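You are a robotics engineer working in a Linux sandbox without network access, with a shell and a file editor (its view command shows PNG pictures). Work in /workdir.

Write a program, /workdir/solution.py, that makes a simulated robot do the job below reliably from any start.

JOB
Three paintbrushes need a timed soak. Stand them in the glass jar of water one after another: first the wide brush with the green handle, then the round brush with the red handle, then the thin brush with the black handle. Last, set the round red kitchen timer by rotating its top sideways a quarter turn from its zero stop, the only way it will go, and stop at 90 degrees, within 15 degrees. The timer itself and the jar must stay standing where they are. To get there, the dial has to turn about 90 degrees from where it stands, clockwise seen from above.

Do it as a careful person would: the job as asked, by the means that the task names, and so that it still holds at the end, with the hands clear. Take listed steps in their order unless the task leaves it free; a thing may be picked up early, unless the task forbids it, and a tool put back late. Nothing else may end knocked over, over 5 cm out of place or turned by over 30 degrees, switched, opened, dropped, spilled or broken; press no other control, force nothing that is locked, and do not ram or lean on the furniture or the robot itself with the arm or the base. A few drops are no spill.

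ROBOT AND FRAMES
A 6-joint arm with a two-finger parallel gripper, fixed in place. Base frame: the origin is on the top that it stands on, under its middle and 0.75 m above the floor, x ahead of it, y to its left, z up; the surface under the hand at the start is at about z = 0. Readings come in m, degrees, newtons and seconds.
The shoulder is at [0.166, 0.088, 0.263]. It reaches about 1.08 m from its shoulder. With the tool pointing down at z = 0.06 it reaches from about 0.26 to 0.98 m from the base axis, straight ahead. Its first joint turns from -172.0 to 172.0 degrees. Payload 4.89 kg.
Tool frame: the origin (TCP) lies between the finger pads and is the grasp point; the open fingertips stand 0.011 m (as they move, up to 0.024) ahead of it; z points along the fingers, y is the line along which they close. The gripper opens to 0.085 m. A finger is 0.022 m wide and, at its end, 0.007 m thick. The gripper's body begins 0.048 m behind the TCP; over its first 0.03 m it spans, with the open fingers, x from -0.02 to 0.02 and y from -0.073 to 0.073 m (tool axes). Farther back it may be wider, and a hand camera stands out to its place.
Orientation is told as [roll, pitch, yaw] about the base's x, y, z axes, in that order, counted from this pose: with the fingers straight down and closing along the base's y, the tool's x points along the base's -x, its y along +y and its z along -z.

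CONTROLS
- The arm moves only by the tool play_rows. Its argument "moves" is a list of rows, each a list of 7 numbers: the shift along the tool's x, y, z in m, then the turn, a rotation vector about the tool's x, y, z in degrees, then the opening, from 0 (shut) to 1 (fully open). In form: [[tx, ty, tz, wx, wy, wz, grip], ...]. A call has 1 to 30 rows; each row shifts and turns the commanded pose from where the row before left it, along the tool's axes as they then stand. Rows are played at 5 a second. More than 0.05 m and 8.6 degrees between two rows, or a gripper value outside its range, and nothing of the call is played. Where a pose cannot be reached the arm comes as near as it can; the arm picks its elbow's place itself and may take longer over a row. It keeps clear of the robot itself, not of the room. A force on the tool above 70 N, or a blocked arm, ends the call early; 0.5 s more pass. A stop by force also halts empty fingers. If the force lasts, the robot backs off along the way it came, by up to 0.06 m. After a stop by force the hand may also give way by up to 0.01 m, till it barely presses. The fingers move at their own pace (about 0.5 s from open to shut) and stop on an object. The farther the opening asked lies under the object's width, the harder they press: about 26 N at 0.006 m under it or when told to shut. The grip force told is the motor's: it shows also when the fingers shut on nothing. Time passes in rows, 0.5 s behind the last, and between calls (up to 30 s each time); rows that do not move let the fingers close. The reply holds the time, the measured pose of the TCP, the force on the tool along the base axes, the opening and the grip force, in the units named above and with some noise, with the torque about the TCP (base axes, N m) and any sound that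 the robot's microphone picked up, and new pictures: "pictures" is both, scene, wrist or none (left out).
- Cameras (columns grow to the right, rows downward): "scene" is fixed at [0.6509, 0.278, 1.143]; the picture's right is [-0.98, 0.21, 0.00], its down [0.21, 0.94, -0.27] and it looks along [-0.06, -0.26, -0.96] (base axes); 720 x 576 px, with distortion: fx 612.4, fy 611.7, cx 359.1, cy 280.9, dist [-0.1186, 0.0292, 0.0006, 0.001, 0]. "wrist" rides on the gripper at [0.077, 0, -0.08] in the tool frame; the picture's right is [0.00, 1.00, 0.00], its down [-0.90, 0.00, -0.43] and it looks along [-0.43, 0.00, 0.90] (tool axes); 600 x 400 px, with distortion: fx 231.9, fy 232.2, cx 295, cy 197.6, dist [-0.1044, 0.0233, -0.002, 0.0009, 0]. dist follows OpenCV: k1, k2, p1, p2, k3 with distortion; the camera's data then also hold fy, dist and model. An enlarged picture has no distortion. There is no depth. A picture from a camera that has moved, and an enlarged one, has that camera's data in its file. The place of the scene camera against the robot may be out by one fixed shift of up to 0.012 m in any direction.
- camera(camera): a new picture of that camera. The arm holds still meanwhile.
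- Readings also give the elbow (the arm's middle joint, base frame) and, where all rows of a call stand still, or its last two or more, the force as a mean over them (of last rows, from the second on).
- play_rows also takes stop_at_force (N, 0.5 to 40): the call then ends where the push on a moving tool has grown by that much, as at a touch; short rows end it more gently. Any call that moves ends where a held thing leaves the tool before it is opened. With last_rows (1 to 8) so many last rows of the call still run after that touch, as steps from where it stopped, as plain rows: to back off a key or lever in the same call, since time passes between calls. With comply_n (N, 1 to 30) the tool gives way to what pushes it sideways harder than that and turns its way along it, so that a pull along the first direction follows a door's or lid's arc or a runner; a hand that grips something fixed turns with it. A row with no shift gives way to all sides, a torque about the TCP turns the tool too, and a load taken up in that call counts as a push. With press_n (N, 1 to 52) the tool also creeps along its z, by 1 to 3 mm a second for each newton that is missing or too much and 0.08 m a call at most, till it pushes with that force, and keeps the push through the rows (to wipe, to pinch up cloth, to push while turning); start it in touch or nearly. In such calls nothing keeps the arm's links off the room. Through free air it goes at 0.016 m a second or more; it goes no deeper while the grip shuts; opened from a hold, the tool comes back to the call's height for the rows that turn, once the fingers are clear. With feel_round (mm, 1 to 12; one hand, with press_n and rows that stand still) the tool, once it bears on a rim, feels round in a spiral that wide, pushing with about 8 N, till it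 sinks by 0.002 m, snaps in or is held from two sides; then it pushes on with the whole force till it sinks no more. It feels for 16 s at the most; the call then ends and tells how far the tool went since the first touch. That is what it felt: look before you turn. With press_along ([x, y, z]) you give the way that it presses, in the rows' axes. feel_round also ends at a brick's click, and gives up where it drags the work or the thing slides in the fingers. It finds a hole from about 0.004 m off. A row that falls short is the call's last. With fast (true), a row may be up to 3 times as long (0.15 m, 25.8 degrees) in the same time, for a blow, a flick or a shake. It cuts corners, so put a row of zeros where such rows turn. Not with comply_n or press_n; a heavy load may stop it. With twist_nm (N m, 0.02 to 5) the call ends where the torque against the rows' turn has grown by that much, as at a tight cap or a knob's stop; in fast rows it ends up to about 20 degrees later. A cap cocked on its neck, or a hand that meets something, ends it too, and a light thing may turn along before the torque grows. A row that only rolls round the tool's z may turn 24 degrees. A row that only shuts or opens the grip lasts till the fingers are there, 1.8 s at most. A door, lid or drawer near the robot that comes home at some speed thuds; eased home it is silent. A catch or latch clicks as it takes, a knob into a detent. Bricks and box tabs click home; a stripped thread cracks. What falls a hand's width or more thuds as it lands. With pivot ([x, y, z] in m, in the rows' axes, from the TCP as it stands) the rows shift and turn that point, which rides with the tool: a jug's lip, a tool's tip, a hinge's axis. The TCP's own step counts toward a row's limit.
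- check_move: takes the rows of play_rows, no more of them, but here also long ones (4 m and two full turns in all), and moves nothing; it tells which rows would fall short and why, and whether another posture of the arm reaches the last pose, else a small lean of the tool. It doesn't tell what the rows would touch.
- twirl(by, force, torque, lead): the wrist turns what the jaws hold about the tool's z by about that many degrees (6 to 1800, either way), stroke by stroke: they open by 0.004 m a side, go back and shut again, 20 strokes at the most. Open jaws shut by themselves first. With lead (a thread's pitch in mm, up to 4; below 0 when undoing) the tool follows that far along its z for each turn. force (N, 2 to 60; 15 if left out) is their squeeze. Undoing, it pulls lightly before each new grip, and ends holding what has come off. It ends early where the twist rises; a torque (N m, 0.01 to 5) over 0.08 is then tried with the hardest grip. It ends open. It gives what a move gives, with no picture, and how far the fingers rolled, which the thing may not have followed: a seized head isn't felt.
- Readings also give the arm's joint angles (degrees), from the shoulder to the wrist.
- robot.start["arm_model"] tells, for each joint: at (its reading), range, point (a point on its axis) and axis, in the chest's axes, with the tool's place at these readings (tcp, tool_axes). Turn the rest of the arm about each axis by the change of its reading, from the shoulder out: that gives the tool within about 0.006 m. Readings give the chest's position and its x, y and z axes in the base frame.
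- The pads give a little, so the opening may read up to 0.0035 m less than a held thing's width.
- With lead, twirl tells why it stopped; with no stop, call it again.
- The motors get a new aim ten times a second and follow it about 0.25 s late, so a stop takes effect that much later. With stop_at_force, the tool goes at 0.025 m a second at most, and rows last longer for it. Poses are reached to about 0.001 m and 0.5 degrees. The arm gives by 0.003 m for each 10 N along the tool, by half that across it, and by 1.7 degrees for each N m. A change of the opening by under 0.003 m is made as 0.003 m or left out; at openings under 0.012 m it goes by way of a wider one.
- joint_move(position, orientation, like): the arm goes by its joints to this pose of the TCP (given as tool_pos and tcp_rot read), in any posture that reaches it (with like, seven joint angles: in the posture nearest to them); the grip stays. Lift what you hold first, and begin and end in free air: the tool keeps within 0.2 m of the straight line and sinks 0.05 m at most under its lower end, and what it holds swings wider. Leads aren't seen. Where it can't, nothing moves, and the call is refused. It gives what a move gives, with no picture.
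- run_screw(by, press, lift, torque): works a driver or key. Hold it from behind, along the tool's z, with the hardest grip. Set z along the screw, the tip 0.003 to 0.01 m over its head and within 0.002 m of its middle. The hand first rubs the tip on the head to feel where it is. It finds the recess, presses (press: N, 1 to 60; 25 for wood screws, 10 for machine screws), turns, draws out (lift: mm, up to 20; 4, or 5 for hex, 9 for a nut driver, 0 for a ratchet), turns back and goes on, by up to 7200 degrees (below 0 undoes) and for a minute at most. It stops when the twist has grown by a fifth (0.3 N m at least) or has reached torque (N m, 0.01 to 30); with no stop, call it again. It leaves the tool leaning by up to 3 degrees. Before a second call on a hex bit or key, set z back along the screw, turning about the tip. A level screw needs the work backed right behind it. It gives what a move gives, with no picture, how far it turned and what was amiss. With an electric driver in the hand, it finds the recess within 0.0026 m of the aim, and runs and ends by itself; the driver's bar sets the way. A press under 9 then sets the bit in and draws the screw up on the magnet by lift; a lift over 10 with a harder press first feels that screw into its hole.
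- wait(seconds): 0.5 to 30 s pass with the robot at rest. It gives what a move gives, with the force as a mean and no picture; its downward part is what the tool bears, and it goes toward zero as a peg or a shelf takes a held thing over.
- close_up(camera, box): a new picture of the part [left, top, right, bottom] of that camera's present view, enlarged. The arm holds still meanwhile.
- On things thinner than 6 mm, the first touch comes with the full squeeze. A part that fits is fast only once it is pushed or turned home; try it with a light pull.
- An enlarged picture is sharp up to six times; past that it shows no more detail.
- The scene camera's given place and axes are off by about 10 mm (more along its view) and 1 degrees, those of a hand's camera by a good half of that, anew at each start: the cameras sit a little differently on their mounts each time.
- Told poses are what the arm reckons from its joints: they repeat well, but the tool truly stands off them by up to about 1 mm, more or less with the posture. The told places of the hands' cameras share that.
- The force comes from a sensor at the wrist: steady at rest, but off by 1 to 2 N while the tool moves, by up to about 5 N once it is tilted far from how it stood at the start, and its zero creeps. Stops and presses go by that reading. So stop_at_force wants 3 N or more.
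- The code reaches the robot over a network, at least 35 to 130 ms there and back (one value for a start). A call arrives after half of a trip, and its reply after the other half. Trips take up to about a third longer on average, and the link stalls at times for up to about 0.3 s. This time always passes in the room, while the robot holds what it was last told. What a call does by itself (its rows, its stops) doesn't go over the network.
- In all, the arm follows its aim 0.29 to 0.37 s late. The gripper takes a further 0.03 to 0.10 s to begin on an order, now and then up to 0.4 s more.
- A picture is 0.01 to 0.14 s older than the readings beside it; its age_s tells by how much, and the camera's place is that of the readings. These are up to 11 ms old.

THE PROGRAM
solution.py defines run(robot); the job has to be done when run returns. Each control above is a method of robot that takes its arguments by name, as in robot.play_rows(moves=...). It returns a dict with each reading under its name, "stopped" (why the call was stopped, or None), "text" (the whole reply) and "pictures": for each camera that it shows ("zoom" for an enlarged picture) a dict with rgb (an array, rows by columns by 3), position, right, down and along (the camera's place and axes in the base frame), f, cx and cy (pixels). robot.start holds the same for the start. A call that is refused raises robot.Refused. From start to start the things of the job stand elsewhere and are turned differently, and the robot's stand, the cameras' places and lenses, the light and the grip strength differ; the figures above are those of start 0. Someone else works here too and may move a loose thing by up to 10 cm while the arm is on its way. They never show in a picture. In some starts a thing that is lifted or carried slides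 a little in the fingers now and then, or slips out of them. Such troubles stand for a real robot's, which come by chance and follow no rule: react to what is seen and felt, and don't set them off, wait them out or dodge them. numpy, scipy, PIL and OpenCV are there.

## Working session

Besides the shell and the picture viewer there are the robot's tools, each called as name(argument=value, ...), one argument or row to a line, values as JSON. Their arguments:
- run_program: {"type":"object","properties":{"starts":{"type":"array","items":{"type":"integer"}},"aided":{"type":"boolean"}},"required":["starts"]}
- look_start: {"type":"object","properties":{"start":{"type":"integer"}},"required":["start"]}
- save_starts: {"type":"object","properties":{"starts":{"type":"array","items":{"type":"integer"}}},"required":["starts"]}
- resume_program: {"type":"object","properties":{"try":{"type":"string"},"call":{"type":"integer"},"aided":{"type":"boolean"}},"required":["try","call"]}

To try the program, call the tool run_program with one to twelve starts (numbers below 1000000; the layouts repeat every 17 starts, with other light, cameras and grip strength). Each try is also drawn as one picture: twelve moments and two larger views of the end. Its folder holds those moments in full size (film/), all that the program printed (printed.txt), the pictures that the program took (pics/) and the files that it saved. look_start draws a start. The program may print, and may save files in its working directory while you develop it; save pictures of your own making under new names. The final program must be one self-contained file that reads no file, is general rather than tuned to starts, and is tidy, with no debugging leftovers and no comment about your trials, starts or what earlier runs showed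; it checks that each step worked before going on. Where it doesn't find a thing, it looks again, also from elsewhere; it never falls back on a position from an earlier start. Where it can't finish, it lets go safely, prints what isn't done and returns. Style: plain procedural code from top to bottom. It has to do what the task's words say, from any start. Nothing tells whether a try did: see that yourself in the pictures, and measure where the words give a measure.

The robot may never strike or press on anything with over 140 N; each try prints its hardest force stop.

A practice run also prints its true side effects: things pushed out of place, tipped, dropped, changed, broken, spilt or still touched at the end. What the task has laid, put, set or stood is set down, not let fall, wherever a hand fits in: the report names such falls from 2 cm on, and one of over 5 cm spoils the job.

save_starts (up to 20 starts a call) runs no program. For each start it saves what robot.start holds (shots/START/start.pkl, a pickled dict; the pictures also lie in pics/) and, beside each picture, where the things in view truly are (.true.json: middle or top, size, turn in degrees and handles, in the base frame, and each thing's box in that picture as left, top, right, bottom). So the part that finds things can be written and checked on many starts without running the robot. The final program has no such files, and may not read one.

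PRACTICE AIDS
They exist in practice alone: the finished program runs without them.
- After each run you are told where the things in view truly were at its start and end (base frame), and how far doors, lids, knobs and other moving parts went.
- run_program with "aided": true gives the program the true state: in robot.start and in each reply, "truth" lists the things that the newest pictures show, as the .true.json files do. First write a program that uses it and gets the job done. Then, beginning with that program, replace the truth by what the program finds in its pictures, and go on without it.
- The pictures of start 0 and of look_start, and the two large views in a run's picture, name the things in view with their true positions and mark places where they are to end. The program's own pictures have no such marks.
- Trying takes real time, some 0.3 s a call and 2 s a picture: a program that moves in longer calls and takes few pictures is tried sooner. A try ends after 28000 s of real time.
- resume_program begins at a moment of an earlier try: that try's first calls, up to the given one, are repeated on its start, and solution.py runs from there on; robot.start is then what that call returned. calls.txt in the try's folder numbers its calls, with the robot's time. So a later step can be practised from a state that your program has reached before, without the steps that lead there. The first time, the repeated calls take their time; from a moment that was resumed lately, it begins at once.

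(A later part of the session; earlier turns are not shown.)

```bash
cd /workdir && cat src/00_head.py src/10_arm.py src/20_move.py
```

```text
"""Stand three paintbrushes, bristles down, in the jar of water; then wind the timer a quarter turn."""
import itertools

import cv2
import numpy as np
from scipy import ndimage
from scipy.spatial.transform import Rotation

# Lengths are in metres, angles in degrees. A pose is (position, 3 x 3 matrix of the tool's axes).
UP = np.array([0.0, 0.0, 1.0])
TOOL_DOWN = np.diag([-1.0, 1.0, -1.0])

# The robot.
SHOULDER = np.array([0.06, 0.0, 0.263])
UPPER_ARM, FOREARM, SIDE_STEP, WRIST_LINK, HAND_LINK = 0.425, 0.392, 0.134, 0.1, 0.242
JOINT_LOW = np.array([-170.0, -95, 2, -66, 10, -175])
JOINT_HIGH = np.array([170.0, 112, 164, 273, 170, 175])
PLATE_MIDDLE, PLATE_HALF = np.array([0.018, -0.037, 0.05]), np.array([0.138, 0.168, 0.05])
MAST = np.array([-0.07, -0.16])
REACH = 1.15
CAMERA_AXES = ("right", "down", "along")
FULL_GAP = 0.085
FINGER_END = 0.024      # how far the nearly shut fingertips stand ahead of the TCP
FINGER_HALF = 0.011
PINCH = 0.021           # where along the tool's z a brush lies between the pads

# The things of the job.
ORDER = ("green", "red", "black")
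TITLE = {"green": "wide green brush", "red": "round red brush", "black": "thin black brush", "jar": "jar", "timer": "timer"}
BRUSH_LENGTH = {"green": 0.185, "red": 0.175, "black": 0.175}
BRUSH_RADIUS = {"green": 0.006, "red": 0.0045, "black": 0.0025}
FERRULE_END = 0.041     # from the tip of the bristles to where the handle begins
JAR_HEIGHT, JAR_RADIUS, JAR_RIM, JAR_BORE, JAR_FLOOR = 0.092, 0.038, 0.0345, 0.0305, 0.006
TIMER_HEIGHT, TIMER_RADIUS, BAND_TOP, BAND_FOOT = 0.062, 0.031, 0.047, 0.0335
SEEN_AT = {"jar": 0.091, "timer": 0.049}    # height of the outline by which each is found

# The map of the table.
MAP_STEP = 0.01
MAP_LEVELS = 36
FLAT = 0.025            # what stands lower than this is no obstacle
UNSEEN_HEIGHT = 0.2     # a part of the table that no picture shows is taken to bear something this tall


class Trouble(Exception):
    """A step that could not be done."""


# ---------------------------------------------------------------- geometry

def dot(a, b):
    return (a * b).sum(-1)


def norm(v):
    return np.linalg.norm(v, axis=-1)


def unit(v):
    return v / (norm(v)[..., None] + 1e-12)


def heading(angle):
    """Level unit vector at this azimuth."""
    a = np.radians(angle)
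    return np.stack([np.cos(a), np.sin(a), np.zeros_like(a)], -1)


def azimuth(v):
    return np.degrees(np.arctan2(v[..., 1], v[..., 0]))


def turn(axis, angle):
    return Rotation.from_rotvec(np.radians(np.asarray(angle, float))[..., None] * axis).as_matrix()


def frame(x, z):
    x, z = np.broadcast_arrays(x, z)
    return np.stack([x, np.cross(z, x), z], -1)


def at_height(point, z):
    return np.array([point[0], point[1], z])


def segment_distance(points, a, b):
    t = np.clip(dot(points - a, b - a) / dot(b - a, b - a), 0, 1)
    return norm(points - a - t[..., None] * (b - a))


def cylinder_distance(points, middle, radius, height):
    out = norm(points[..., :2] - middle[:2]) - radius
    over = points[..., 2] - height
    return np.hypot(np.maximum(out, 0), np.maximum(over, 0)) + np.minimum(np.maximum(out, over), 0)


# ---------------------------------------------------------------- model of the arm

def joints_for(p, axes):
    """Joint angles for tool poses (elbow up, wrist not flipped) and their least margin to a limit."""
    z = axes[..., 2]
    wrist = p - HAND_LINK * z - SHOULDER
    reach = norm(wrist[..., :2])
    q1 = azimuth(wrist) - np.degrees(np.arcsin(np.minimum(SIDE_STEP / reach, 1)))
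    ahead, left = heading(q1), heading(q1 + 90)
    link = unit(np.cross(z, left))
    x, h = dot(wrist - WRIST_LINK * link, ahead), (wrist - WRIST_LINK * link)[..., 2]
    q3 = np.arccos(np.clip((x * x + h * h - UPPER_ARM ** 2 - FOREARM ** 2) / (2 * UPPER_ARM * FOREARM), -1, 1))
    q2 = np.arctan2(x, h) - np.arctan2(FOREARM * np.sin(q3), UPPER_ARM + FOREARM * np.cos(q3))
    q4 = (q2 + q3 + np.arctan2(link[..., 2], dot(link, ahead)) + 1.33) % (2 * np.pi) - 1.33
    q5 = np.arccos(np.clip(dot(z, left), -1, 1))
    q6 = np.arctan2(dot(axes[..., 0], np.cross(link, z)), -dot(axes[..., 0], link))
    q = np.stack([q1, *np.degrees([q2, q3, q4, q5, q6])], -1)
    margin = np.minimum(q - JOINT_LOW, JOINT_HIGH - q).min(-1)
    return q, np.where(reach > SIDE_STEP + 0.02, margin, -1.0)


def arm_points(q):
    """Elbow, first wrist joint, the arm's sideways axis, the wrist link's direction and the tool pose."""
    _, q2, q3, q4, q5, q6 = np.radians(np.moveaxis(q, -1, 0))[..., None]
    ahead, left = heading(q[..., 0]), heading(q[..., 0] + 90)
    elbow = SHOULDER + UPPER_ARM * (np.sin(q2) * ahead + np.cos(q2) * UP)
    wrist = elbow + FOREARM * (np.sin(q2 + q3) * ahead + np.cos(q2 + q3) * UP)
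    link = np.cos(q2 + q3 - q4) * ahead - np.sin(q2 + q3 - q4) * UP
    z = np.sin(q5) * np.cross(left, link) + np.cos(q5) * left
    x = np.sin(q6) * np.cross(link, z) - np.cos(q6) * link
    return elbow, wrist, left, link, wrist + SIDE_STEP * left + WRIST_LINK * link + HAND_LINK * z, frame(x, z)


def body_balls(q, gap):
    """Balls that cover the arm: their middles and radii. The first six are the fingers, the last five the forearm."""
    elbow, wrist, left, link, p, axes = arm_points(q)
    y = gap / 2 + 0.004
    hand = np.array([(0, s * side, z, r) for side, z, r in
                     [(y, 0.008, 0.011), (y + 0.005, -0.01, 0.015), (0.7 * y + 0.022, -0.033, 0.019),
                      (0.044 + gap / 12, -0.062, 0.024)] for s in (-1, 1)]
                    + [(0, 0, -0.07, 0.028), (0.08, 0, -0.092, 0.031), (0.05, 0, -0.115, 0.025)]
                    + [(0, 0, z, 0.043) for z in (-0.11, -0.15, -0.195, -0.24, -0.27)])
    bend = wrist + SIDE_STEP * left
    arm = [bend + k * link for k in (0.05, 0, -0.03)] + [wrist + k * left for k in (0.065, -0.02)]
    arm += [wrist + k * (elbow - wrist) for k in (0, 0.17, 0.35, 0.55, 0.8)]
    middles = np.concatenate([p[..., None, :] + hand[:, :3] @ np.swapaxes(axes, -1, -2), np.stack(arm, -2)], -2)
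    return middles, np.concatenate([hand[:, 3], np.full(len(arm), 0.047)])


def room_to(job, points, skip=()):
    """Distance from points to the robot's stand and to the things that stand on the table."""
    past = np.abs(points - PLATE_MIDDLE) - PLATE_HALF
    gaps = [norm(np.maximum(past, 0)), cylinder_distance(points, MAST, 0.03, 2.0),
            cylinder_distance(points, SHOULDER, 0.065, 0.34)]
    for name, radius, height in (("jar", JAR_RADIUS, JAR_HEIGHT), ("timer", TIMER_RADIUS, TIMER_HEIGHT)):
        if name in job["places"] and name not in skip:
            gaps.append(cylinder_distance(points, job["places"][name], radius, height))
    for colour, (tip, end) in job["standing"].items():
        if colour not in skip:
            gaps.append(segment_distance(points, tip, end) - BRUSH_RADIUS[colour])
    return np.min(gaps, 0)


def map_cells(points):
    """Row, column and level of the map's cells in which points lie."""
    cells = ((points + (REACH, REACH, 0)) / MAP_STEP).round().astype(int)
    last = round(2 * REACH / MAP_STEP)
    return cells[..., 1].clip(0, last), cells[..., 0].clip(0, last), cells[..., 2].clip(0, MAP_LEVELS - 1)


def pose_cost(job, p, axes, gap, skip=(), held=None):
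    """What speaks against tool poses: infinite if out of reach or in contact, else growing as it gets tight."""
    q, margin = joints_for(p, axes)
    middles, radii = body_balls(q, gap)
    elbow, _, left, *_ = arm_points(q)
    room = (room_to(job, middles, skip) - radii).min(-1)
    room = np.minimum(room, (middles[..., 2] - radii)[..., 6:].min(-1) - 0.005)
    side = (SIDE_STEP * left)[..., None, :]
    upper_arm = segment_distance(middles[..., :-7, :], SHOULDER + side, elbow[..., None, :] + side)
    forearm = segment_distance(middles[..., :11, :], middles[..., -5:-4, :], elbow[..., None, :])
    room = np.minimum(room, np.minimum((upper_arm - radii[:-7]).min(-1) - 0.055, (forearm - radii[:11]).min(-1) - 0.04))
    clutter = 10 * (np.maximum(1 - (job["to clutter"][map_cells(middles)] - radii) / 0.04, 0) ** 2).sum(-1)
    if held is not None:
        points = p[..., None, :] + np.linspace(*held, 8) @ np.swapaxes(axes, -1, -2)
        room = np.minimum(room, np.minimum(room_to(job, points, skip), points[..., 2] - 0.01).min(-1) - 0.006)
    cost = clutter + 3 * np.maximum(1 - room / 0.03, 0) ** 2 + 2 * np.maximum(1 - margin / 20, 0) ** 2
    return np.where((margin > 3) & (room > 0), cost, np.inf)


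# ---------------------------------------------------------------- moving

def note(job, reply):
    """Keep the newest readings."""
    job["reply"] = reply
    job["p"] = np.array(reply["tool_pos"])
    job["axes"] = Rotation.from_euler("xyz", reply["tcp_rot"], degrees=True).as_matrix() @ TOOL_DOWN
    return reply


def rows_through(start, poses, gap, step=0.04, angle=8.0):
    """Rows that lead from the start pose through the poses, each within the step and the angle."""
    rows = []
    p, axes = start
    for next_p, next_axes in poses:
        spin = Rotation.from_matrix(axes.T @ next_axes).as_rotvec(degrees=True)
        count = max(int(np.ceil(max(norm(next_p - p) / step, norm(spin) / angle))), 1)
        for _ in range(count):
            rows.append([float(v) for v in (*(axes.T @ (next_p - p) / count), *(spin / count), gap / FULL_GAP)])
            axes = axes @ Rotation.from_rotvec(spin / count, degrees=True).as_matrix()
        p = next_p
    return rows


def still_rows(job, count):
    return [[0.0] * 6 + [job["gap"] / FULL_GAP]] * count


def play(job, rows, **options):
    """Play rows; True if none of the calls was cut short."""
    for first in range(0, len(rows), 30):
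        if note(job, job["robot"].play_rows(moves=rows[first:first + 30], **options))["stopped"]:
            return False
    return True


def move(job, poses, step=0.04, **options):
    """Go through the poses and come to rest; True if the last one was reached."""
    rows = rows_through((job["p"], job["axes"]), poses, job["gap"], step)
    return play(job, rows + still_rows(job, 1), **options) and norm(job["p"] - poses[-1][0]) < 0.005


def shift(job, way, step=0.02, **options):
    return move(job, [(job["p"] + way, job["axes"])], step, **options)


def set_gap(job, gap):
    job["gap"] = gap
    play(job, still_rows(job, 3))


def in_reach(job, poses):
    """Ask the robot whether it can go through the poses from where it is."""
    if len(poses) > 30:
        poses = [poses[i] for i in np.linspace(0, len(poses) - 1, 30).round().astype(int)]
    rows = rows_through((job["p"], job["axes"]), poses, job["gap"], np.inf, np.inf)
    try:
        return job["robot"].check_move(moves=rows)["text"].startswith("every row is in reach")
    except job["robot"].Refused:
        return False


def routes(job, goal):
    """Ways through free air to a pose, best first. The wrist turns joint by joint, so that it never winds up."""
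    start_q, goal_q = joints_for(job["p"], job["axes"])[0], joints_for(*goal)[0]
    s = np.linspace(0, 1, 41)[:, None]
    found = []
    for straight, height, wait in itertools.product((True, False), (0, 0.16, 0.24, 0.32, 0.4), (0, 0.25)):
        along = np.clip((s - wait) / (1 - 2 * wait), 0, 1) if straight else s
        *_, p, axes = arm_points(start_q + along * (goal_q - start_q))
        level = np.clip((s - wait / 2) / (1 - wait), 0, 1)
        if straight:
            p = job["p"] + level * (goal[0] - job["p"])
        ramp = np.clip(np.minimum(s, 1 - s) / 0.2, 0, 1)
        p = p + UP * ramp * np.maximum(height - p[:, 2:], 0)
        cost = pose_cost(job, p, axes, job["gap"], held=job["held"])[2:-1]
        smooth = np.abs(np.diff(joints_for(p, axes)[0], axis=0)).max() < 25
        if smooth and np.isfinite(cost).all():
            length = norm(np.diff(p, axis=0)).sum()
            found.append((cost.max() + 2 * cost.mean() + length + (not straight), list(zip(p, axes))))
    return [thin_out(path) for _, path in sorted(found, key=lambda f: f[0])]


def thin_out(path):
    """Drop the poses of a path that lie less than about a row apart."""
    kept = [path[0]]
    for pose, following in zip(path[1:-1], path[2:]):
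        angle = np.degrees(Rotation.from_matrix(kept[-1][1].T @ following[1]).magnitude())
        if norm(following[0] - kept[-1][0]) > 0.036 or angle > 7.5:
            kept.append(pose)
    return kept[1:] + [path[-1]]


def follow(job, path):
    """Go along a path through free air; True on arrival. Where the arm meets something, it goes back."""
    path = [(job["p"], job["axes"]), *path]
    if move(job, path[1:]):
        return True
    if norm(np.array(job["reply"]["contact_force"])) > 15 or "force" in (job["reply"]["stopped"] or ""):
        passed = np.argmin([norm(p - job["p"]) for p, _ in path])
        move(job, path[max(passed - 1, 0)::-1])
        job["bumps"] += 1
        if job["bumps"] > 2:
            raise Trouble("the arm keeps meeting something")
    return False


def travel(job, goal, then=(), detour=True):
    """Go through free air to a pose from which the poses in `then` can be reached; True on arrival."""
    for path in routes(job, goal)[:3]:
        if in_reach(job, path + list(then)):
            return follow(job, path)
    if not detour:
        return False
    middle = at_height(SHOULDER, 0.33) + 0.5 * heading(azimuth(job["p"] + goal[0] - 2 * SHOULDER))
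    upright = frame(-heading(azimuth(middle - SHOULDER)), -UP)
    return travel(job, (middle, upright), detour=False) and travel(job, goal, then, detour=False)
```

```bash
cd /workdir && cat src/30_see.py src/35_look.py
```

```text
# ---------------------------------------------------------------- pictures

def project(picture, points):
    """Column and row at which points show in a picture."""
    seen = (points - picture["position"]) @ np.transpose([picture[axis] for axis in CAMERA_AXES])
    x, y = np.moveaxis(seen[..., :2] / np.maximum(seen[..., 2:], 0.01), -1, 0)
    k1, k2, p1, p2, k3 = picture.get("dist", np.zeros(5))
    r = np.minimum(x * x + y * y, 3)
    bulge = 1 + r * (k1 + r * (k2 + r * k3))
    return np.stack([picture["cx"] + picture["f"] * (x * bulge + 2 * p1 * x * y + p2 * (r + 2 * x * x)),
                     picture["cy"] + picture.get("fy", picture["f"]) * (y * bulge + p1 * (r + 2 * y * y) + 2 * p2 * x * y)], -1)


def with_layers(picture):
    """Add colour layers to a picture. They are logarithmic and counted from the wood's colour, to suit any light."""
    r, g, b = np.moveaxis(np.log(cv2.GaussianBlur(picture["rgb"].astype(np.float32), (0, 0), 0.6) + 8), -1, 0)
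    warmth = r - b
    tint = r - g + 0.65 * (b - g)       # about 0 for wood and for greys, above 0 for red and below for green
    wood = (warmth > 0.8) & (np.abs(tint) < 0.35)
    wood |= wood.mean() < 0.05
    tint -= np.median(tint[wood])
    black = np.minimum(np.median(r[wood]) - r, 0.3 + 1.5 * (np.median(warmth[wood]) - warmth))
    layers = {"r": r, "g": g, "b": b, "warmth": warmth, "tint": tint, "green": -tint / 0.4, "red": tint / 0.75,
              "black": np.maximum(black - 3 * np.maximum(np.abs(tint) - 0.15, 0), -0.3)}
    return dict(picture, layers=layers)


def sample(picture, layer, points):
    """A layer's values at points in the room; NaN where they are out of the picture."""
    pixels = np.moveaxis(project(picture, points), -1, 0)[::-1]
    return ndimage.map_coordinates(picture["layers"][layer], pixels, order=1, cval=np.nan)


def is_wood(picture, points):
    return (sample(picture, "warmth", points) > 0.65) & (np.abs(sample(picture, "tint", points)) < 0.3)


def stereo_points(left, right):
    """Where the things seen at each pixel of the left picture are, by the right one; NaN where that is unclear."""
    lens = np.array([[left["f"], 0, left["cx"]], [0, left["fy"], left["cy"]], [0, 0, 1]])
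    matcher = cv2.StereoSGBM_create(0, 64, 5, P1=600, P2=2400, disp12MaxDiff=1, uniquenessRatio=12,
                                    speckleWindowSize=100, speckleRange=1)
    shifts = matcher.compute(*(cv2.undistort(picture["rgb"], lens, np.array(left["dist"])) for picture in (left, right))) / 16
    depth = left["f"] * norm(right["position"] - left["position"]) / np.where(shifts > 5, shifts, np.nan)
    rows, columns = np.indices(depth.shape)
    rays = np.stack([columns, rows, np.ones_like(rows)], -1) @ np.linalg.inv(lens).T
    return left["position"] + depth[..., None] * rays @ np.array([left[axis] for axis in CAMERA_AXES])


def level_grid(middle, half, step):
    ticks = np.arange(-round(half / step), round(half / step) + 1) * step
    return middle + np.stack(np.meshgrid(ticks, ticks, [0.0]), -1)[:, :, 0]


def firm(contrast):
    """Cap a contrast, so that no single spot can carry a match."""
    return np.tanh(1.5 * np.nan_to_num(contrast))


def peaks(score, count, apart):
    """Indices of the highest local maxima of a map."""
    rows, columns = np.nonzero((score == ndimage.maximum_filter(score, apart)) & (score > 0))
    best = np.argsort(-score[rows, columns])[:count]
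    return rows[best], columns[best]


def best_fit(match, guesses, spread):
    """Improve guessed parameters by a random search that narrows down; gives the best ones and their match."""
    random = np.random.default_rng(0)
    for narrowing in 0.7 ** np.arange(11):
        kept = guesses[np.argsort(-match(guesses))[:8]]
        tried = np.repeat(kept, 25, 0)
        guesses = np.concatenate([kept, tried + narrowing * np.array(spread) * random.standard_normal(tried.shape)])
    scores = match(guesses)
    return guesses[scores.argmax()], scores.max()


# ---------------------------------------------------------------- what the things look like

def brush_radius(colour, stations):
    """A brush's radius at distances from its tip."""
    return BRUSH_RADIUS[colour] * np.interp(stations, (0.013, FERRULE_END, 0.075, BRUSH_LENGTH[colour] - 0.006), (0.6, 0.77, 1, 0.57))


def brush_points(picture, tips, ends, stations, offsets):
    """Points at distances from the tips of brushes, and for each at offsets across the brush as the picture shows it."""
    way = unit(ends - tips)[..., None, :]
    axis = tips[..., None, :] + stations[:, None] * way
    return axis[..., None, :] + offsets[..., None] * unit(np.cross(way, axis - picture["position"]))[..., None, :]


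def brush_match(picture, colour, tips, ends, shown=np.inf):
    """How well a picture shows the brush at each of these places, up to 1: a handle that ends, and a bright ferrule.

    Only the part within `shown` of the tip is counted.
    """
    butt = BRUSH_LENGTH[colour] - 0.006

    def shades(layer, stations):
        """The layer on the brush, and how far it stands out from both sides."""
        offsets = np.outer(brush_radius(colour, stations), (-0.65, 0, 0.65, -1.15, 1.15)) + (0, 0, 0, -0.0013, 0.0013)
        values = sample(picture, layer, brush_points(picture, tips, ends, stations, offsets))
        return values[..., :3].mean(-1), firm(values[..., :3].mean(-1) - values[..., 3:].max(-1))

    past = np.array([0.001, 0.003, 0.007])
    handle = shades(colour, np.linspace(FERRULE_END + 0.001, min(butt - 0.001, shown), 24))[1]
    handle = 0.8 * handle.mean(-1) + 0.2 * handle[:, [0, 1, -2, -1]].mean(-1)
    joint = firm(shades(colour, FERRULE_END + past)[0] - shades(colour, FERRULE_END - past)[0]).mean(-1)
    ferrule = shades("b", FERRULE_END - np.linspace(0.002, 0.024, 5))[1].mean(-1)
    beyond = np.abs(shades(colour, butt + past)[1]).mean(-1) if shown > butt else 0
    return handle * (0.5 + 0.3 * joint + 0.3 * ferrule) - 0.2 * beyond


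def streaks(picture, colour, middle, half, count):
    """Middles and azimuths of the streaks on the table around a point that look most like a brush's handle."""
    grid = level_grid(at_height(middle, 0.004), half + 0.1, 0.002)
    weights = {"green": (-1.5, 0, -3), "red": (0, -1.5, 3), "black": (-1.5, -1, 0)}[colour]
    like = sum(weight * sample(picture, layer, grid) for weight, layer in zip(weights, ("r", "g", "tint")))
    like = cv2.GaussianBlur(np.nan_to_num(like), (0, 0), 0.6)
    size = len(grid)
    best, best_angle = np.zeros((size, size)), np.zeros((size, size))
    for angle in np.arange(0, 180, 3.0):
        to_level = cv2.getRotationMatrix2D((size // 2, size // 2), angle, 1)
        turned = cv2.blur(cv2.warpAffine(like, to_level, (size, size)), (3, 1))
        sides = [np.roll(turned, k, 0) for k in (-9, -5, 5, 9)]
        high, low = np.max(sides, 0), np.min(sides, 0)
        ridge = cv2.blur(np.tanh(turned - high) - 0.3 * np.tanh(high - low), (21, 1))
        parts = [np.roll(ridge, k, 1) for k in (-22, 0, 22)]
        beyond = np.maximum(np.roll(ridge, 58, 1), np.roll(ridge, -58, 1)).clip(0)
        bar = cv2.warpAffine(sum(parts) / 6 + np.min(parts, 0) / 2 - 0.6 * beyond, to_level, (size, size),
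                             flags=cv2.INTER_LINEAR | cv2.WARP_INVERSE_MAP)
        best_angle[bar > best] = angle
        best = np.maximum(best, bar)
    found = peaks(best * (norm((grid - middle)[..., :2]) < half) * (norm(grid) < REACH), count, 31)
    return grid[found], best_angle[found]


def lying_brush(picture, colour, middle, angle):
    """Fit a lying brush to a streak; gives its ends (tip first) and the match."""
    length = BRUSH_LENGTH[colour]

    def ends(guess):
        handle = np.insert(guess[..., :2], 2, BRUSH_RADIUS[colour] * 0.8, -1)
        way = heading(guess[..., 2])
        return handle + way * (length / 2 + 0.018), handle - way * (length / 2 - 0.018)

    guesses = [[*(middle + along * heading(angle) + aside * heading(angle + 90))[:2], angle + swing]
               for along in np.arange(-0.02, 0.021, 0.004) for aside in np.arange(-0.0045, 0.005, 0.0015)
               for swing in (-2, 0, 2, 178, 180, 182)]
    guess, score = best_fit(lambda g: brush_match(picture, colour, *ends(g)), np.array(guesses), (0.002, 0.002, 1))
    beside = brush_points(picture, *ends(guess), np.linspace(0, length, 20), np.array([[-0.02, -0.012, 0.012, 0.02]]))
    return np.array(ends(guess)), score * min(0.6 + 0.8 * is_wood(picture, beside).mean(), 1)


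def standing_brush(views, colour, jar):
    """Fit a brush that stands in the jar on its bristles to some pictures; gives its ends and the match."""
    widest = JAR_BORE - BRUSH_RADIUS[colour]

    def ends(guess):
        foot, mouth = (part * np.minimum(limit / (norm(part)[..., None] + 1e-9), 1)
                       for part, limit in ((guess[..., :2], JAR_RIM), (guess[..., 2:], widest + 0.002)))
        tip = jar + np.insert(foot, 2, JAR_FLOOR, -1)
        return tip, tip + BRUSH_LENGTH[colour] * unit(jar + np.insert(mouth, 2, JAR_HEIGHT, -1) - tip)

    def match(guess):
        return np.mean([brush_match(picture, colour, *ends(guess)) for picture in views], 0)

    guesses = [[*(JAR_BORE * heading(angle + skew)[:2]), *(share * widest * heading(angle)[:2])]
               for angle in np.arange(0, 360, 3.0) for skew in np.arange(90, 271, 12.0) for share in (1, 0.7, 0.3)]
    guess, score = best_fit(match, np.array(guesses), (0.004, 0.004, 0.002, 0.002))
    return np.array(ends(guess)), score


def blot_out(picture, colour, tip, end):
    """Take a coloured handle out of a picture's black layer, in which its shaded side shows."""
    stations = np.linspace(FERRULE_END, BRUSH_LENGTH[colour] - 0.006, 80)
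    points = tip + stations[:, None] * unit(end - tip)
    radii = (brush_radius(colour, stations) + 0.0005) * picture["f"] / dot(points - picture["position"], picture["along"])
    for pixel, radius in zip(project(picture, points), radii):
        cv2.circle(picture["layers"]["black"], pixel.round().astype(int).tolist(), round(radius), -0.3, -1)


def markings(picture, colour, tips, ends):
    """The changes of colour along the front of a handle, from its ferrule and its paint splashes, as a unit vector."""
    stations = np.arange(FERRULE_END - 0.004, 0.11, 0.0006)
    points = brush_points(picture, tips, ends, stations, np.outer(brush_radius(colour, stations), (-0.5, 0, 0.5)))
    values = np.concatenate([sample(picture, layer, points) for layer in ("r", "tint", "warmth")], -1)
    changes = np.tanh(np.nan_to_num(ndimage.gaussian_filter1d(values, 1.5, axis=-2, order=1)) / 0.3)
    return unit(changes.reshape(*changes.shape[:-2], -1))


def fit_in_hand(job, held, match, slides, swings):
    """Fit a held brush that may have slid along itself or swung between the pads; gives its ends and the match."""
    way = unit(held[0] - held[1])
    pivot = held[0] - grip_of(held)[0] * way

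    def ends(guess):
        slide = np.clip(guess[..., :1], slides[0], slides[-1])
        spin = turn(np.array([0.0, -1, 0]), np.clip(guess[..., 1], swings[0], swings[-1]))
        return [pivot + np.einsum("...ij,...j", spin, end - pivot + slide * way) + guess[..., [aside]] * (0, 1, 0)
                for end, aside in zip(held, (2, 3))]

    guesses = np.array([(slide, swing, aside, aside) for slide in slides for swing in swings for aside in (-0.0015, 0, 0.0015)])
    guess, score = best_fit(lambda g: match(*(job["p"] + end @ job["axes"].T for end in ends(g))), guesses, (0.001, 1, 0.0007, 0.0007))
    return np.array(ends(guess)), score


def ring(middles, radii):
    """Points on level circles round each middle: indexed by middle, direction and radius."""
    return middles[:, None, None] + heading(np.arange(0, 360, 7.5))[:, None] * np.array(radii)[:, None]


def jar_match(picture, middles):
    """How well a picture shows the jar's pale rim round each of these middles."""
    blue = sample(picture, "b", ring(middles, (JAR_BORE - 0.0012, JAR_BORE + 0.0009, JAR_RIM - 0.0009, JAR_RIM + 0.0012)))
    return (firm(1.5 * (blue[..., 1] - blue[..., 0])) + firm(blue[..., 2] - blue[..., 3])).mean(-1) / 2


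def timer_match(picture, middles):
    """How well a picture shows the outline of the timer's red top round each of these middles."""
    red = sample(picture, "red", ring(middles, TIMER_RADIUS + np.array([-0.009, -0.0025, 0.0015, 0.006])))
    return (firm(red[..., 1] - red[..., 2]) + firm(red[..., 0] - red[..., 3])).mean(-1) / 2


def round_spots(picture, name, middle, half, count):
    """The places around a point that look most like the jar's rim or the timer's top."""
    step = 0.002
    grid = level_grid(at_height(middle, SEEN_AT[name]), half + 0.05, step)
    radius = norm(level_grid(np.zeros(3), 0.05, step))
    if name == "jar":
        like = np.clip(1.1 - sample(picture, "warmth", grid), 0, 0.8) / 0.8
        bands = [(JAR_BORE - 0.001, JAR_RIM + 0.001, 1), (0, JAR_BORE - 0.008, -0.55), (JAR_RIM + 0.005, 0.05, -0.55)]
    else:
        like = np.clip(2 * sample(picture, "red", grid) - 0.6, 0, 1)
        bands = [(0, TIMER_RADIUS - 0.003, 1), (TIMER_RADIUS + 0.004, 0.05, -1)]
    masks = [((radius >= low) & (radius < high), weight) for low, high, weight in bands]
    score = cv2.filter2D(np.nan_to_num(like), -1, sum(weight * mask / mask.sum() for mask, weight in masks))
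    if name == "jar":
        coloured = np.nan_to_num(np.abs(sample(picture, "tint", grid)) > 0.25).astype(np.float32)
        score -= 0.7 * cv2.blur(coloured, (31, 31))
    return grid[peaks(score * (norm((grid - middle)[..., :2]) < half) * (norm(grid) < REACH), count, 15)]


def round_thing(picture, name, spot, depth=0.0):
    """Fit the jar's rim or the timer's top near a spot, free in height by about `depth`; gives middle and match."""
    match = jar_match if name == "jar" else timer_match
    guesses = level_grid(spot, 0.014, 0.002).reshape(-1, 3)
    sight = guesses - picture["position"]
    guesses = np.concatenate([guesses + k * depth * sight / sight[:, 2:] for k in ((-2, -1, 0, 1, 2) if depth else (0,))])
    return best_fit(lambda middles: match(picture, middles), guesses, (0.0015, 0.0015, depth / 2))


def finds(picture, name, middle, half, count):
    """Where a brush may lie, or the jar or the timer stand, around a point: (points, match), best first."""
    if name in ORDER:
        found = [lying_brush(picture, name, *streak) for streak in zip(*streaks(picture, name, middle, half, count))]
    else:
        spots = [at_height(middle, SEEN_AT[name]), *round_spots(picture, name, middle, half, count)]
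        found = [(place[None], score) for place, score in (round_thing(picture, name, spot) for spot in spots)]
    return sorted(found, key=lambda find: -find[1])


def timer_side(picture, timer):
    """Unwrap the side of the timer that faces the camera.

    Gives the timer's place, the azimuths that are seen, and for each the ink of the digits and the pointer's red;
    or None where the white band doesn't show.
    """
    azimuths = np.round(azimuth(picture["position"] - timer)).astype(int) + np.arange(-50, 51)

    def side(layer, places, heights):
        round_it = TIMER_RADIUS * heading(azimuths.astype(float))[:, None] + np.array(heights)[:, None] * UP
        return sample(picture, layer, places[..., None, None, :] + round_it)

    def match(places):
        red = side("red", places, (BAND_TOP + 0.0012, BAND_TOP - 0.0012))
        warm = side("warmth", places, (BAND_FOOT - 0.0022, BAND_FOOT + 0.0012))
        return (firm(red[..., 0] - red[..., 1]) + firm(warm[..., 0] - warm[..., 1])).mean(-1) / 2

    place, score = best_fit(match, level_grid(timer, 0.008, 0.001).reshape(-1, 3), (0.001, 0.001, 0))
    if score < 0.45:
        return None
    light = np.nan_to_num(side("g", place, np.linspace(BAND_TOP - 0.0055, BAND_TOP - 0.002, 8)).mean(-1))
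    ink = ndimage.uniform_filter1d(ndimage.grey_closing(light, 25) - light, 3)
    red = np.nan_to_num(side("red", place, np.linspace(BAND_FOOT - 0.01, BAND_FOOT - 0.004, 6)).min(-1))
    return place, azimuths % 360, np.tanh(ink / 0.15) - 0.5, red - ndimage.grey_opening(red, 13)


# ---------------------------------------------------------------- looking

ENOUGH = {"green": 0.45, "red": 0.45, "black": 0.45, "jar": 0.3, "timer": 0.55}     # least match that counts as a find


def corrected(job, camera, picture):
    offset = job["offset"][camera]
    return dict(picture, position=picture["position"] + (job["axes"] @ offset if camera == "wrist" else offset))


def look(job, camera, middle=None, radius=None):
    """A new picture; with a middle and a radius, an enlarged one of that ball."""
    if middle is None:
        return with_layers(corrected(job, camera, job["robot"].camera(camera=camera)["pictures"][camera]))
    whole = dict(job["cameras"][camera])
    if camera == "wrist":
        whole.update({key: job["axes"] @ whole[key] for key in CAMERA_AXES}, position=job["p"] + job["axes"] @ whole["position"])
    whole = corrected(job, camera, whole)
    size = np.array(whole["rgb"].shape[1::-1])
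    half = size * np.clip(radius * whole["f"] / dot(middle - whole["position"], whole["along"]) / size[1], 1 / 12, 0.45)
    centre = np.clip(project(whole, middle), half, size - half)
    reply = job["robot"].close_up(camera=camera, box=[int(v) for v in (*(centre - half), *(centre + half))])
    return with_layers(corrected(job, camera, reply["pictures"]["zoom"]))


def view(job, target, distance, facing=None, sight=15):
    """Bring the hand's camera to a distance from a target that then lies `sight` degrees off the fingers' way.

    The camera stands toward the azimuth `facing` if one is given and can be reached. True on arrival.
    """
    tilts = np.repeat([0, 15, 30], [1, 8, 8])
    leans = turn(heading(45.0 * np.arange(len(tilts))), tilts)
    axes = (leans[:, None] @ frame(heading(np.arange(0, 360, 15.0)), -UP)).reshape(-1, 3, 3)
    ahead = np.array([-np.sin(np.radians(sight)), 0, np.cos(np.radians(sight))])
    p = target - axes @ (job["cameras"]["wrist"]["position"] + distance * ahead)
    cost = pose_cost(job, p, axes, job["gap"], held=job["held"]) + np.repeat(tilts, 24) / 12
    cost += np.abs(joints_for(p, axes)[0] - joints_for(job["p"], job["axes"])[0]).max(-1) / 200
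    if facing is not None:
        cost += 4 * norm(heading(azimuth(axes[..., 0])) - heading(facing))
    return any(travel(job, (p[i], axes[i])) for i in np.argsort(cost)[:5] if np.isfinite(cost[i]))


def note_place(job, name, points):
    job["seen at"].append(at_height(points.mean(0), 0))
    if name in ORDER:
        job["lying"][name] = points
    else:
        job["places"][name] = at_height(points[0], 0)


def search(job, name, camera, picture):
    """Look for a thing all over a picture and make sure of it in an enlarged one; True if it was found."""
    middle = picture["position"] - picture["along"] * picture["position"][2] / min(picture["along"][2], -0.5)
    jar = job["places"].get("jar") if name in ORDER else None
    best, best_score = None, ENOUGH[name]
    for spot, likeness in finds(picture, name, middle, 0.85 if camera == "scene" else 0.45, 14 if name == "black" else 6)[:5]:
        if likeness > 0.08 and best_score < ENOUGH[name] + 0.13:
            close = look(job, camera, spot.mean(0), 0.125 if name in ORDER else 0.09)
            for points, score in finds(close, name, spot.mean(0), 0.06, 2):
                if score > best_score and (jar is None or segment_distance(jar, *points) > JAR_BORE):
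                    best, best_score = points, score
    if best is not None:
        note_place(job, name, best)
    return best is not None


def locate(job, name):
    """Find a brush on the table, the jar or the timer anew; where it doesn't show, look from over the other things."""
    if search(job, name, "scene", look(job, "scene")):
        return True
    set_gap(job, FULL_GAP if job["held"] is None else job["gap"])
    scene = job["cameras"]["scene"]
    aim = scene["position"] - scene["along"] * scene["position"][2] / scene["along"][2]
    spots = [at_height(job["p"], 0)] * bool(job["seen at"]) + job["seen at"] + [aim]
    for i, spot in enumerate(spots):
        if all(norm(spot - earlier) > 0.15 for earlier in spots[:i]) and view(job, spot, 0.42):
            if any(search(job, name, camera, look(job, camera)) for camera in ("scene", "wrist")):
                return True
    return False


def look_down_at(job, name, distance, facing=None, depth=0.0):
    """Look at the jar or the timer from above, wherever it is now; gives the picture and the middle seen in it."""
    for _ in range(3):
        target = at_height(job["places"][name], SEEN_AT[name])
        if not view(job, target, distance, facing):
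            raise Trouble(f"the hand's camera cannot get over the {name}")
        picture = look(job, "wrist", target + 0.03 * UP, 0.1)
        spot = finds(picture, name, target, 0.07, 2)[0][0][0]
        middle, score = round_thing(picture, name, spot, depth)
        if score > ENOUGH[name] + 0.15:
            note_place(job, name, middle[None])
            if norm((middle - target)[:2]) < 0.04:
                return picture, middle
        elif not locate(job, name):
            break
    raise Trouble(f"the {name} cannot be found")


def calibrate(job):
    """Find how far both cameras stand off their told places, from where the jar's rim shows as the hand turns."""
    by_scene = job["places"]["jar"]
    middles, turns = [], []
    for _ in range(6):
        facing = azimuth(turns[-1][:, 0]) + 120 if turns else None
        middles.append(look_down_at(job, "jar", 0.2, facing, depth=0.008)[1])
        turns.append(job["axes"])
        if len(turns) >= 3:
            # For each view: seen middle + axes @ offset = the rim's true middle. The last rows keep the offset small.
            terms = np.concatenate([np.c_[axes, -np.eye(3, 2)] for axes in turns[-3:]] + [0.05 * np.eye(3, 5)])
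            wanted = np.concatenate([SEEN_AT["jar"] * UP - middle for middle in middles[-3:]] + [np.zeros(3)])
            solution = np.linalg.lstsq(terms, wanted, rcond=None)[0]
            if np.abs(terms @ solution - wanted).max() < 0.004:
                break
    else:
        raise Trouble("the views of the jar do not agree")
    job["places"]["jar"] = at_height(solution[3:], 0)
    job["offset"]["wrist"] = solution[:3]
    if norm(job["places"]["jar"] - by_scene) < 0.045:
        job["offset"]["scene"] = job["places"]["jar"] - by_scene
        for things, name in [(job["places"], "timer")] + [(job["lying"], colour) for colour in ORDER]:
            if name in things:
                things[name] = things[name] + job["offset"]["scene"]


def stereo_pair(job, target, facing):
    """Two pictures from high over a target, the second taken a little to the right; None if the arm can't."""
    if view(job, target, 0.48, facing):
        for step in (0.06, -0.06):
            beside = [(job["p"] + step * job["axes"][:, 1], job["axes"])]
            if in_reach(job, beside):
                first = look(job, "wrist")
                if move(job, beside):
                    return [first, look(job, "wrist")][::1 if step > 0 else -1]
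    return None


def map_table(job):
    """Measure how tall the other things around the work are, and where the table's top is bare."""
    grid = level_grid(np.zeros(3), REACH, MAP_STEP)
    clear = is_wood(look(job, "scene"), grid) | (room_to(job, grid) < 0.03)
    bare, heights = np.zeros_like(clear), np.zeros(clear.shape)
    for target in [job["places"]["jar"], *(ends[1] for ends in job["lying"].values()), job["places"]["timer"]]:
        unseen = ndimage.binary_opening(~clear & (heights == 0), iterations=1) & (norm(grid - target) < 0.35)
        pair = stereo_pair(job, target, azimuth((grid[unseen] - target).sum(0)) + 90)
        if pair:
            points = stereo_points(*pair)
            level = sample(dict(pair[0], dist=np.zeros(5), layers={"z": points[..., 2]}), "z", grid)
            wood = is_wood(pair[0], grid)
            clear |= wood | (level < FLAT)
            bare |= wood & (np.abs(level) < FLAT)
            points = points[(points[..., 2] > FLAT) & (points[..., 2] < 0.24)]
            points = points[(room_to(job, points) > 0.03) & (norm(points - SHOULDER) > 0.24)]
            np.maximum.at(heights, map_cells(points)[:2], points[:, 2])
    heights[ndimage.binary_opening(~clear & (heights == 0), iterations=1)] = UNSEEN_HEIGHT
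    heights = ndimage.rank_filter(heights, -4, 3)
    free = heights[..., None] <= np.maximum(np.arange(MAP_LEVELS) * MAP_STEP, FLAT)
    job["to clutter"] = MAP_STEP * ndimage.distance_transform_edt(free)
    job["bare around"] = MAP_STEP * ndimage.distance_transform_edt(ndimage.median_filter(bare, 5))


def survey(job):
    """Find the things of the job, calibrate the cameras and map the table."""
    first = with_layers(job["robot"].start["pictures"]["scene"])
    missing = [name for name in ("jar", "timer", *ORDER) if not search(job, name, "scene", first)]
    for name in missing:
        if not locate(job, name):
            raise Trouble(f"the {TITLE[name]} cannot be found")
    set_gap(job, FULL_GAP)
    calibrate(job)
    map_table(job)


def look_into_jar(job, colours, least=0.2):
    """See from two sides or more which of these brushes stand in the jar, and how."""
    set_gap(job, FULL_GAP)
    opposite = azimuth(sum((tip - end for tip, end in job["standing"].values()), UP))
    views = []
    for swing in (50, -50, 0, 180):
        picture, _ = look_down_at(job, "jar", 0.28, opposite + swing)
        views.append(dict(picture, position=picture["position"] - job["places"]["jar"]))
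        if len(views) >= 2:
            standing = {}
            for colour in sorted(colours, key=ORDER.index):
                ends, score = standing_brush(views[-2:], colour, np.zeros(3))
                if score > least:
                    standing[colour] = job["places"]["jar"] + ends
                    for picture in views[-2:] * (colour != "black"):
                        blot_out(picture, colour, *ends)
            if len(standing) == len(colours):
                break
    job["standing"] = standing
```

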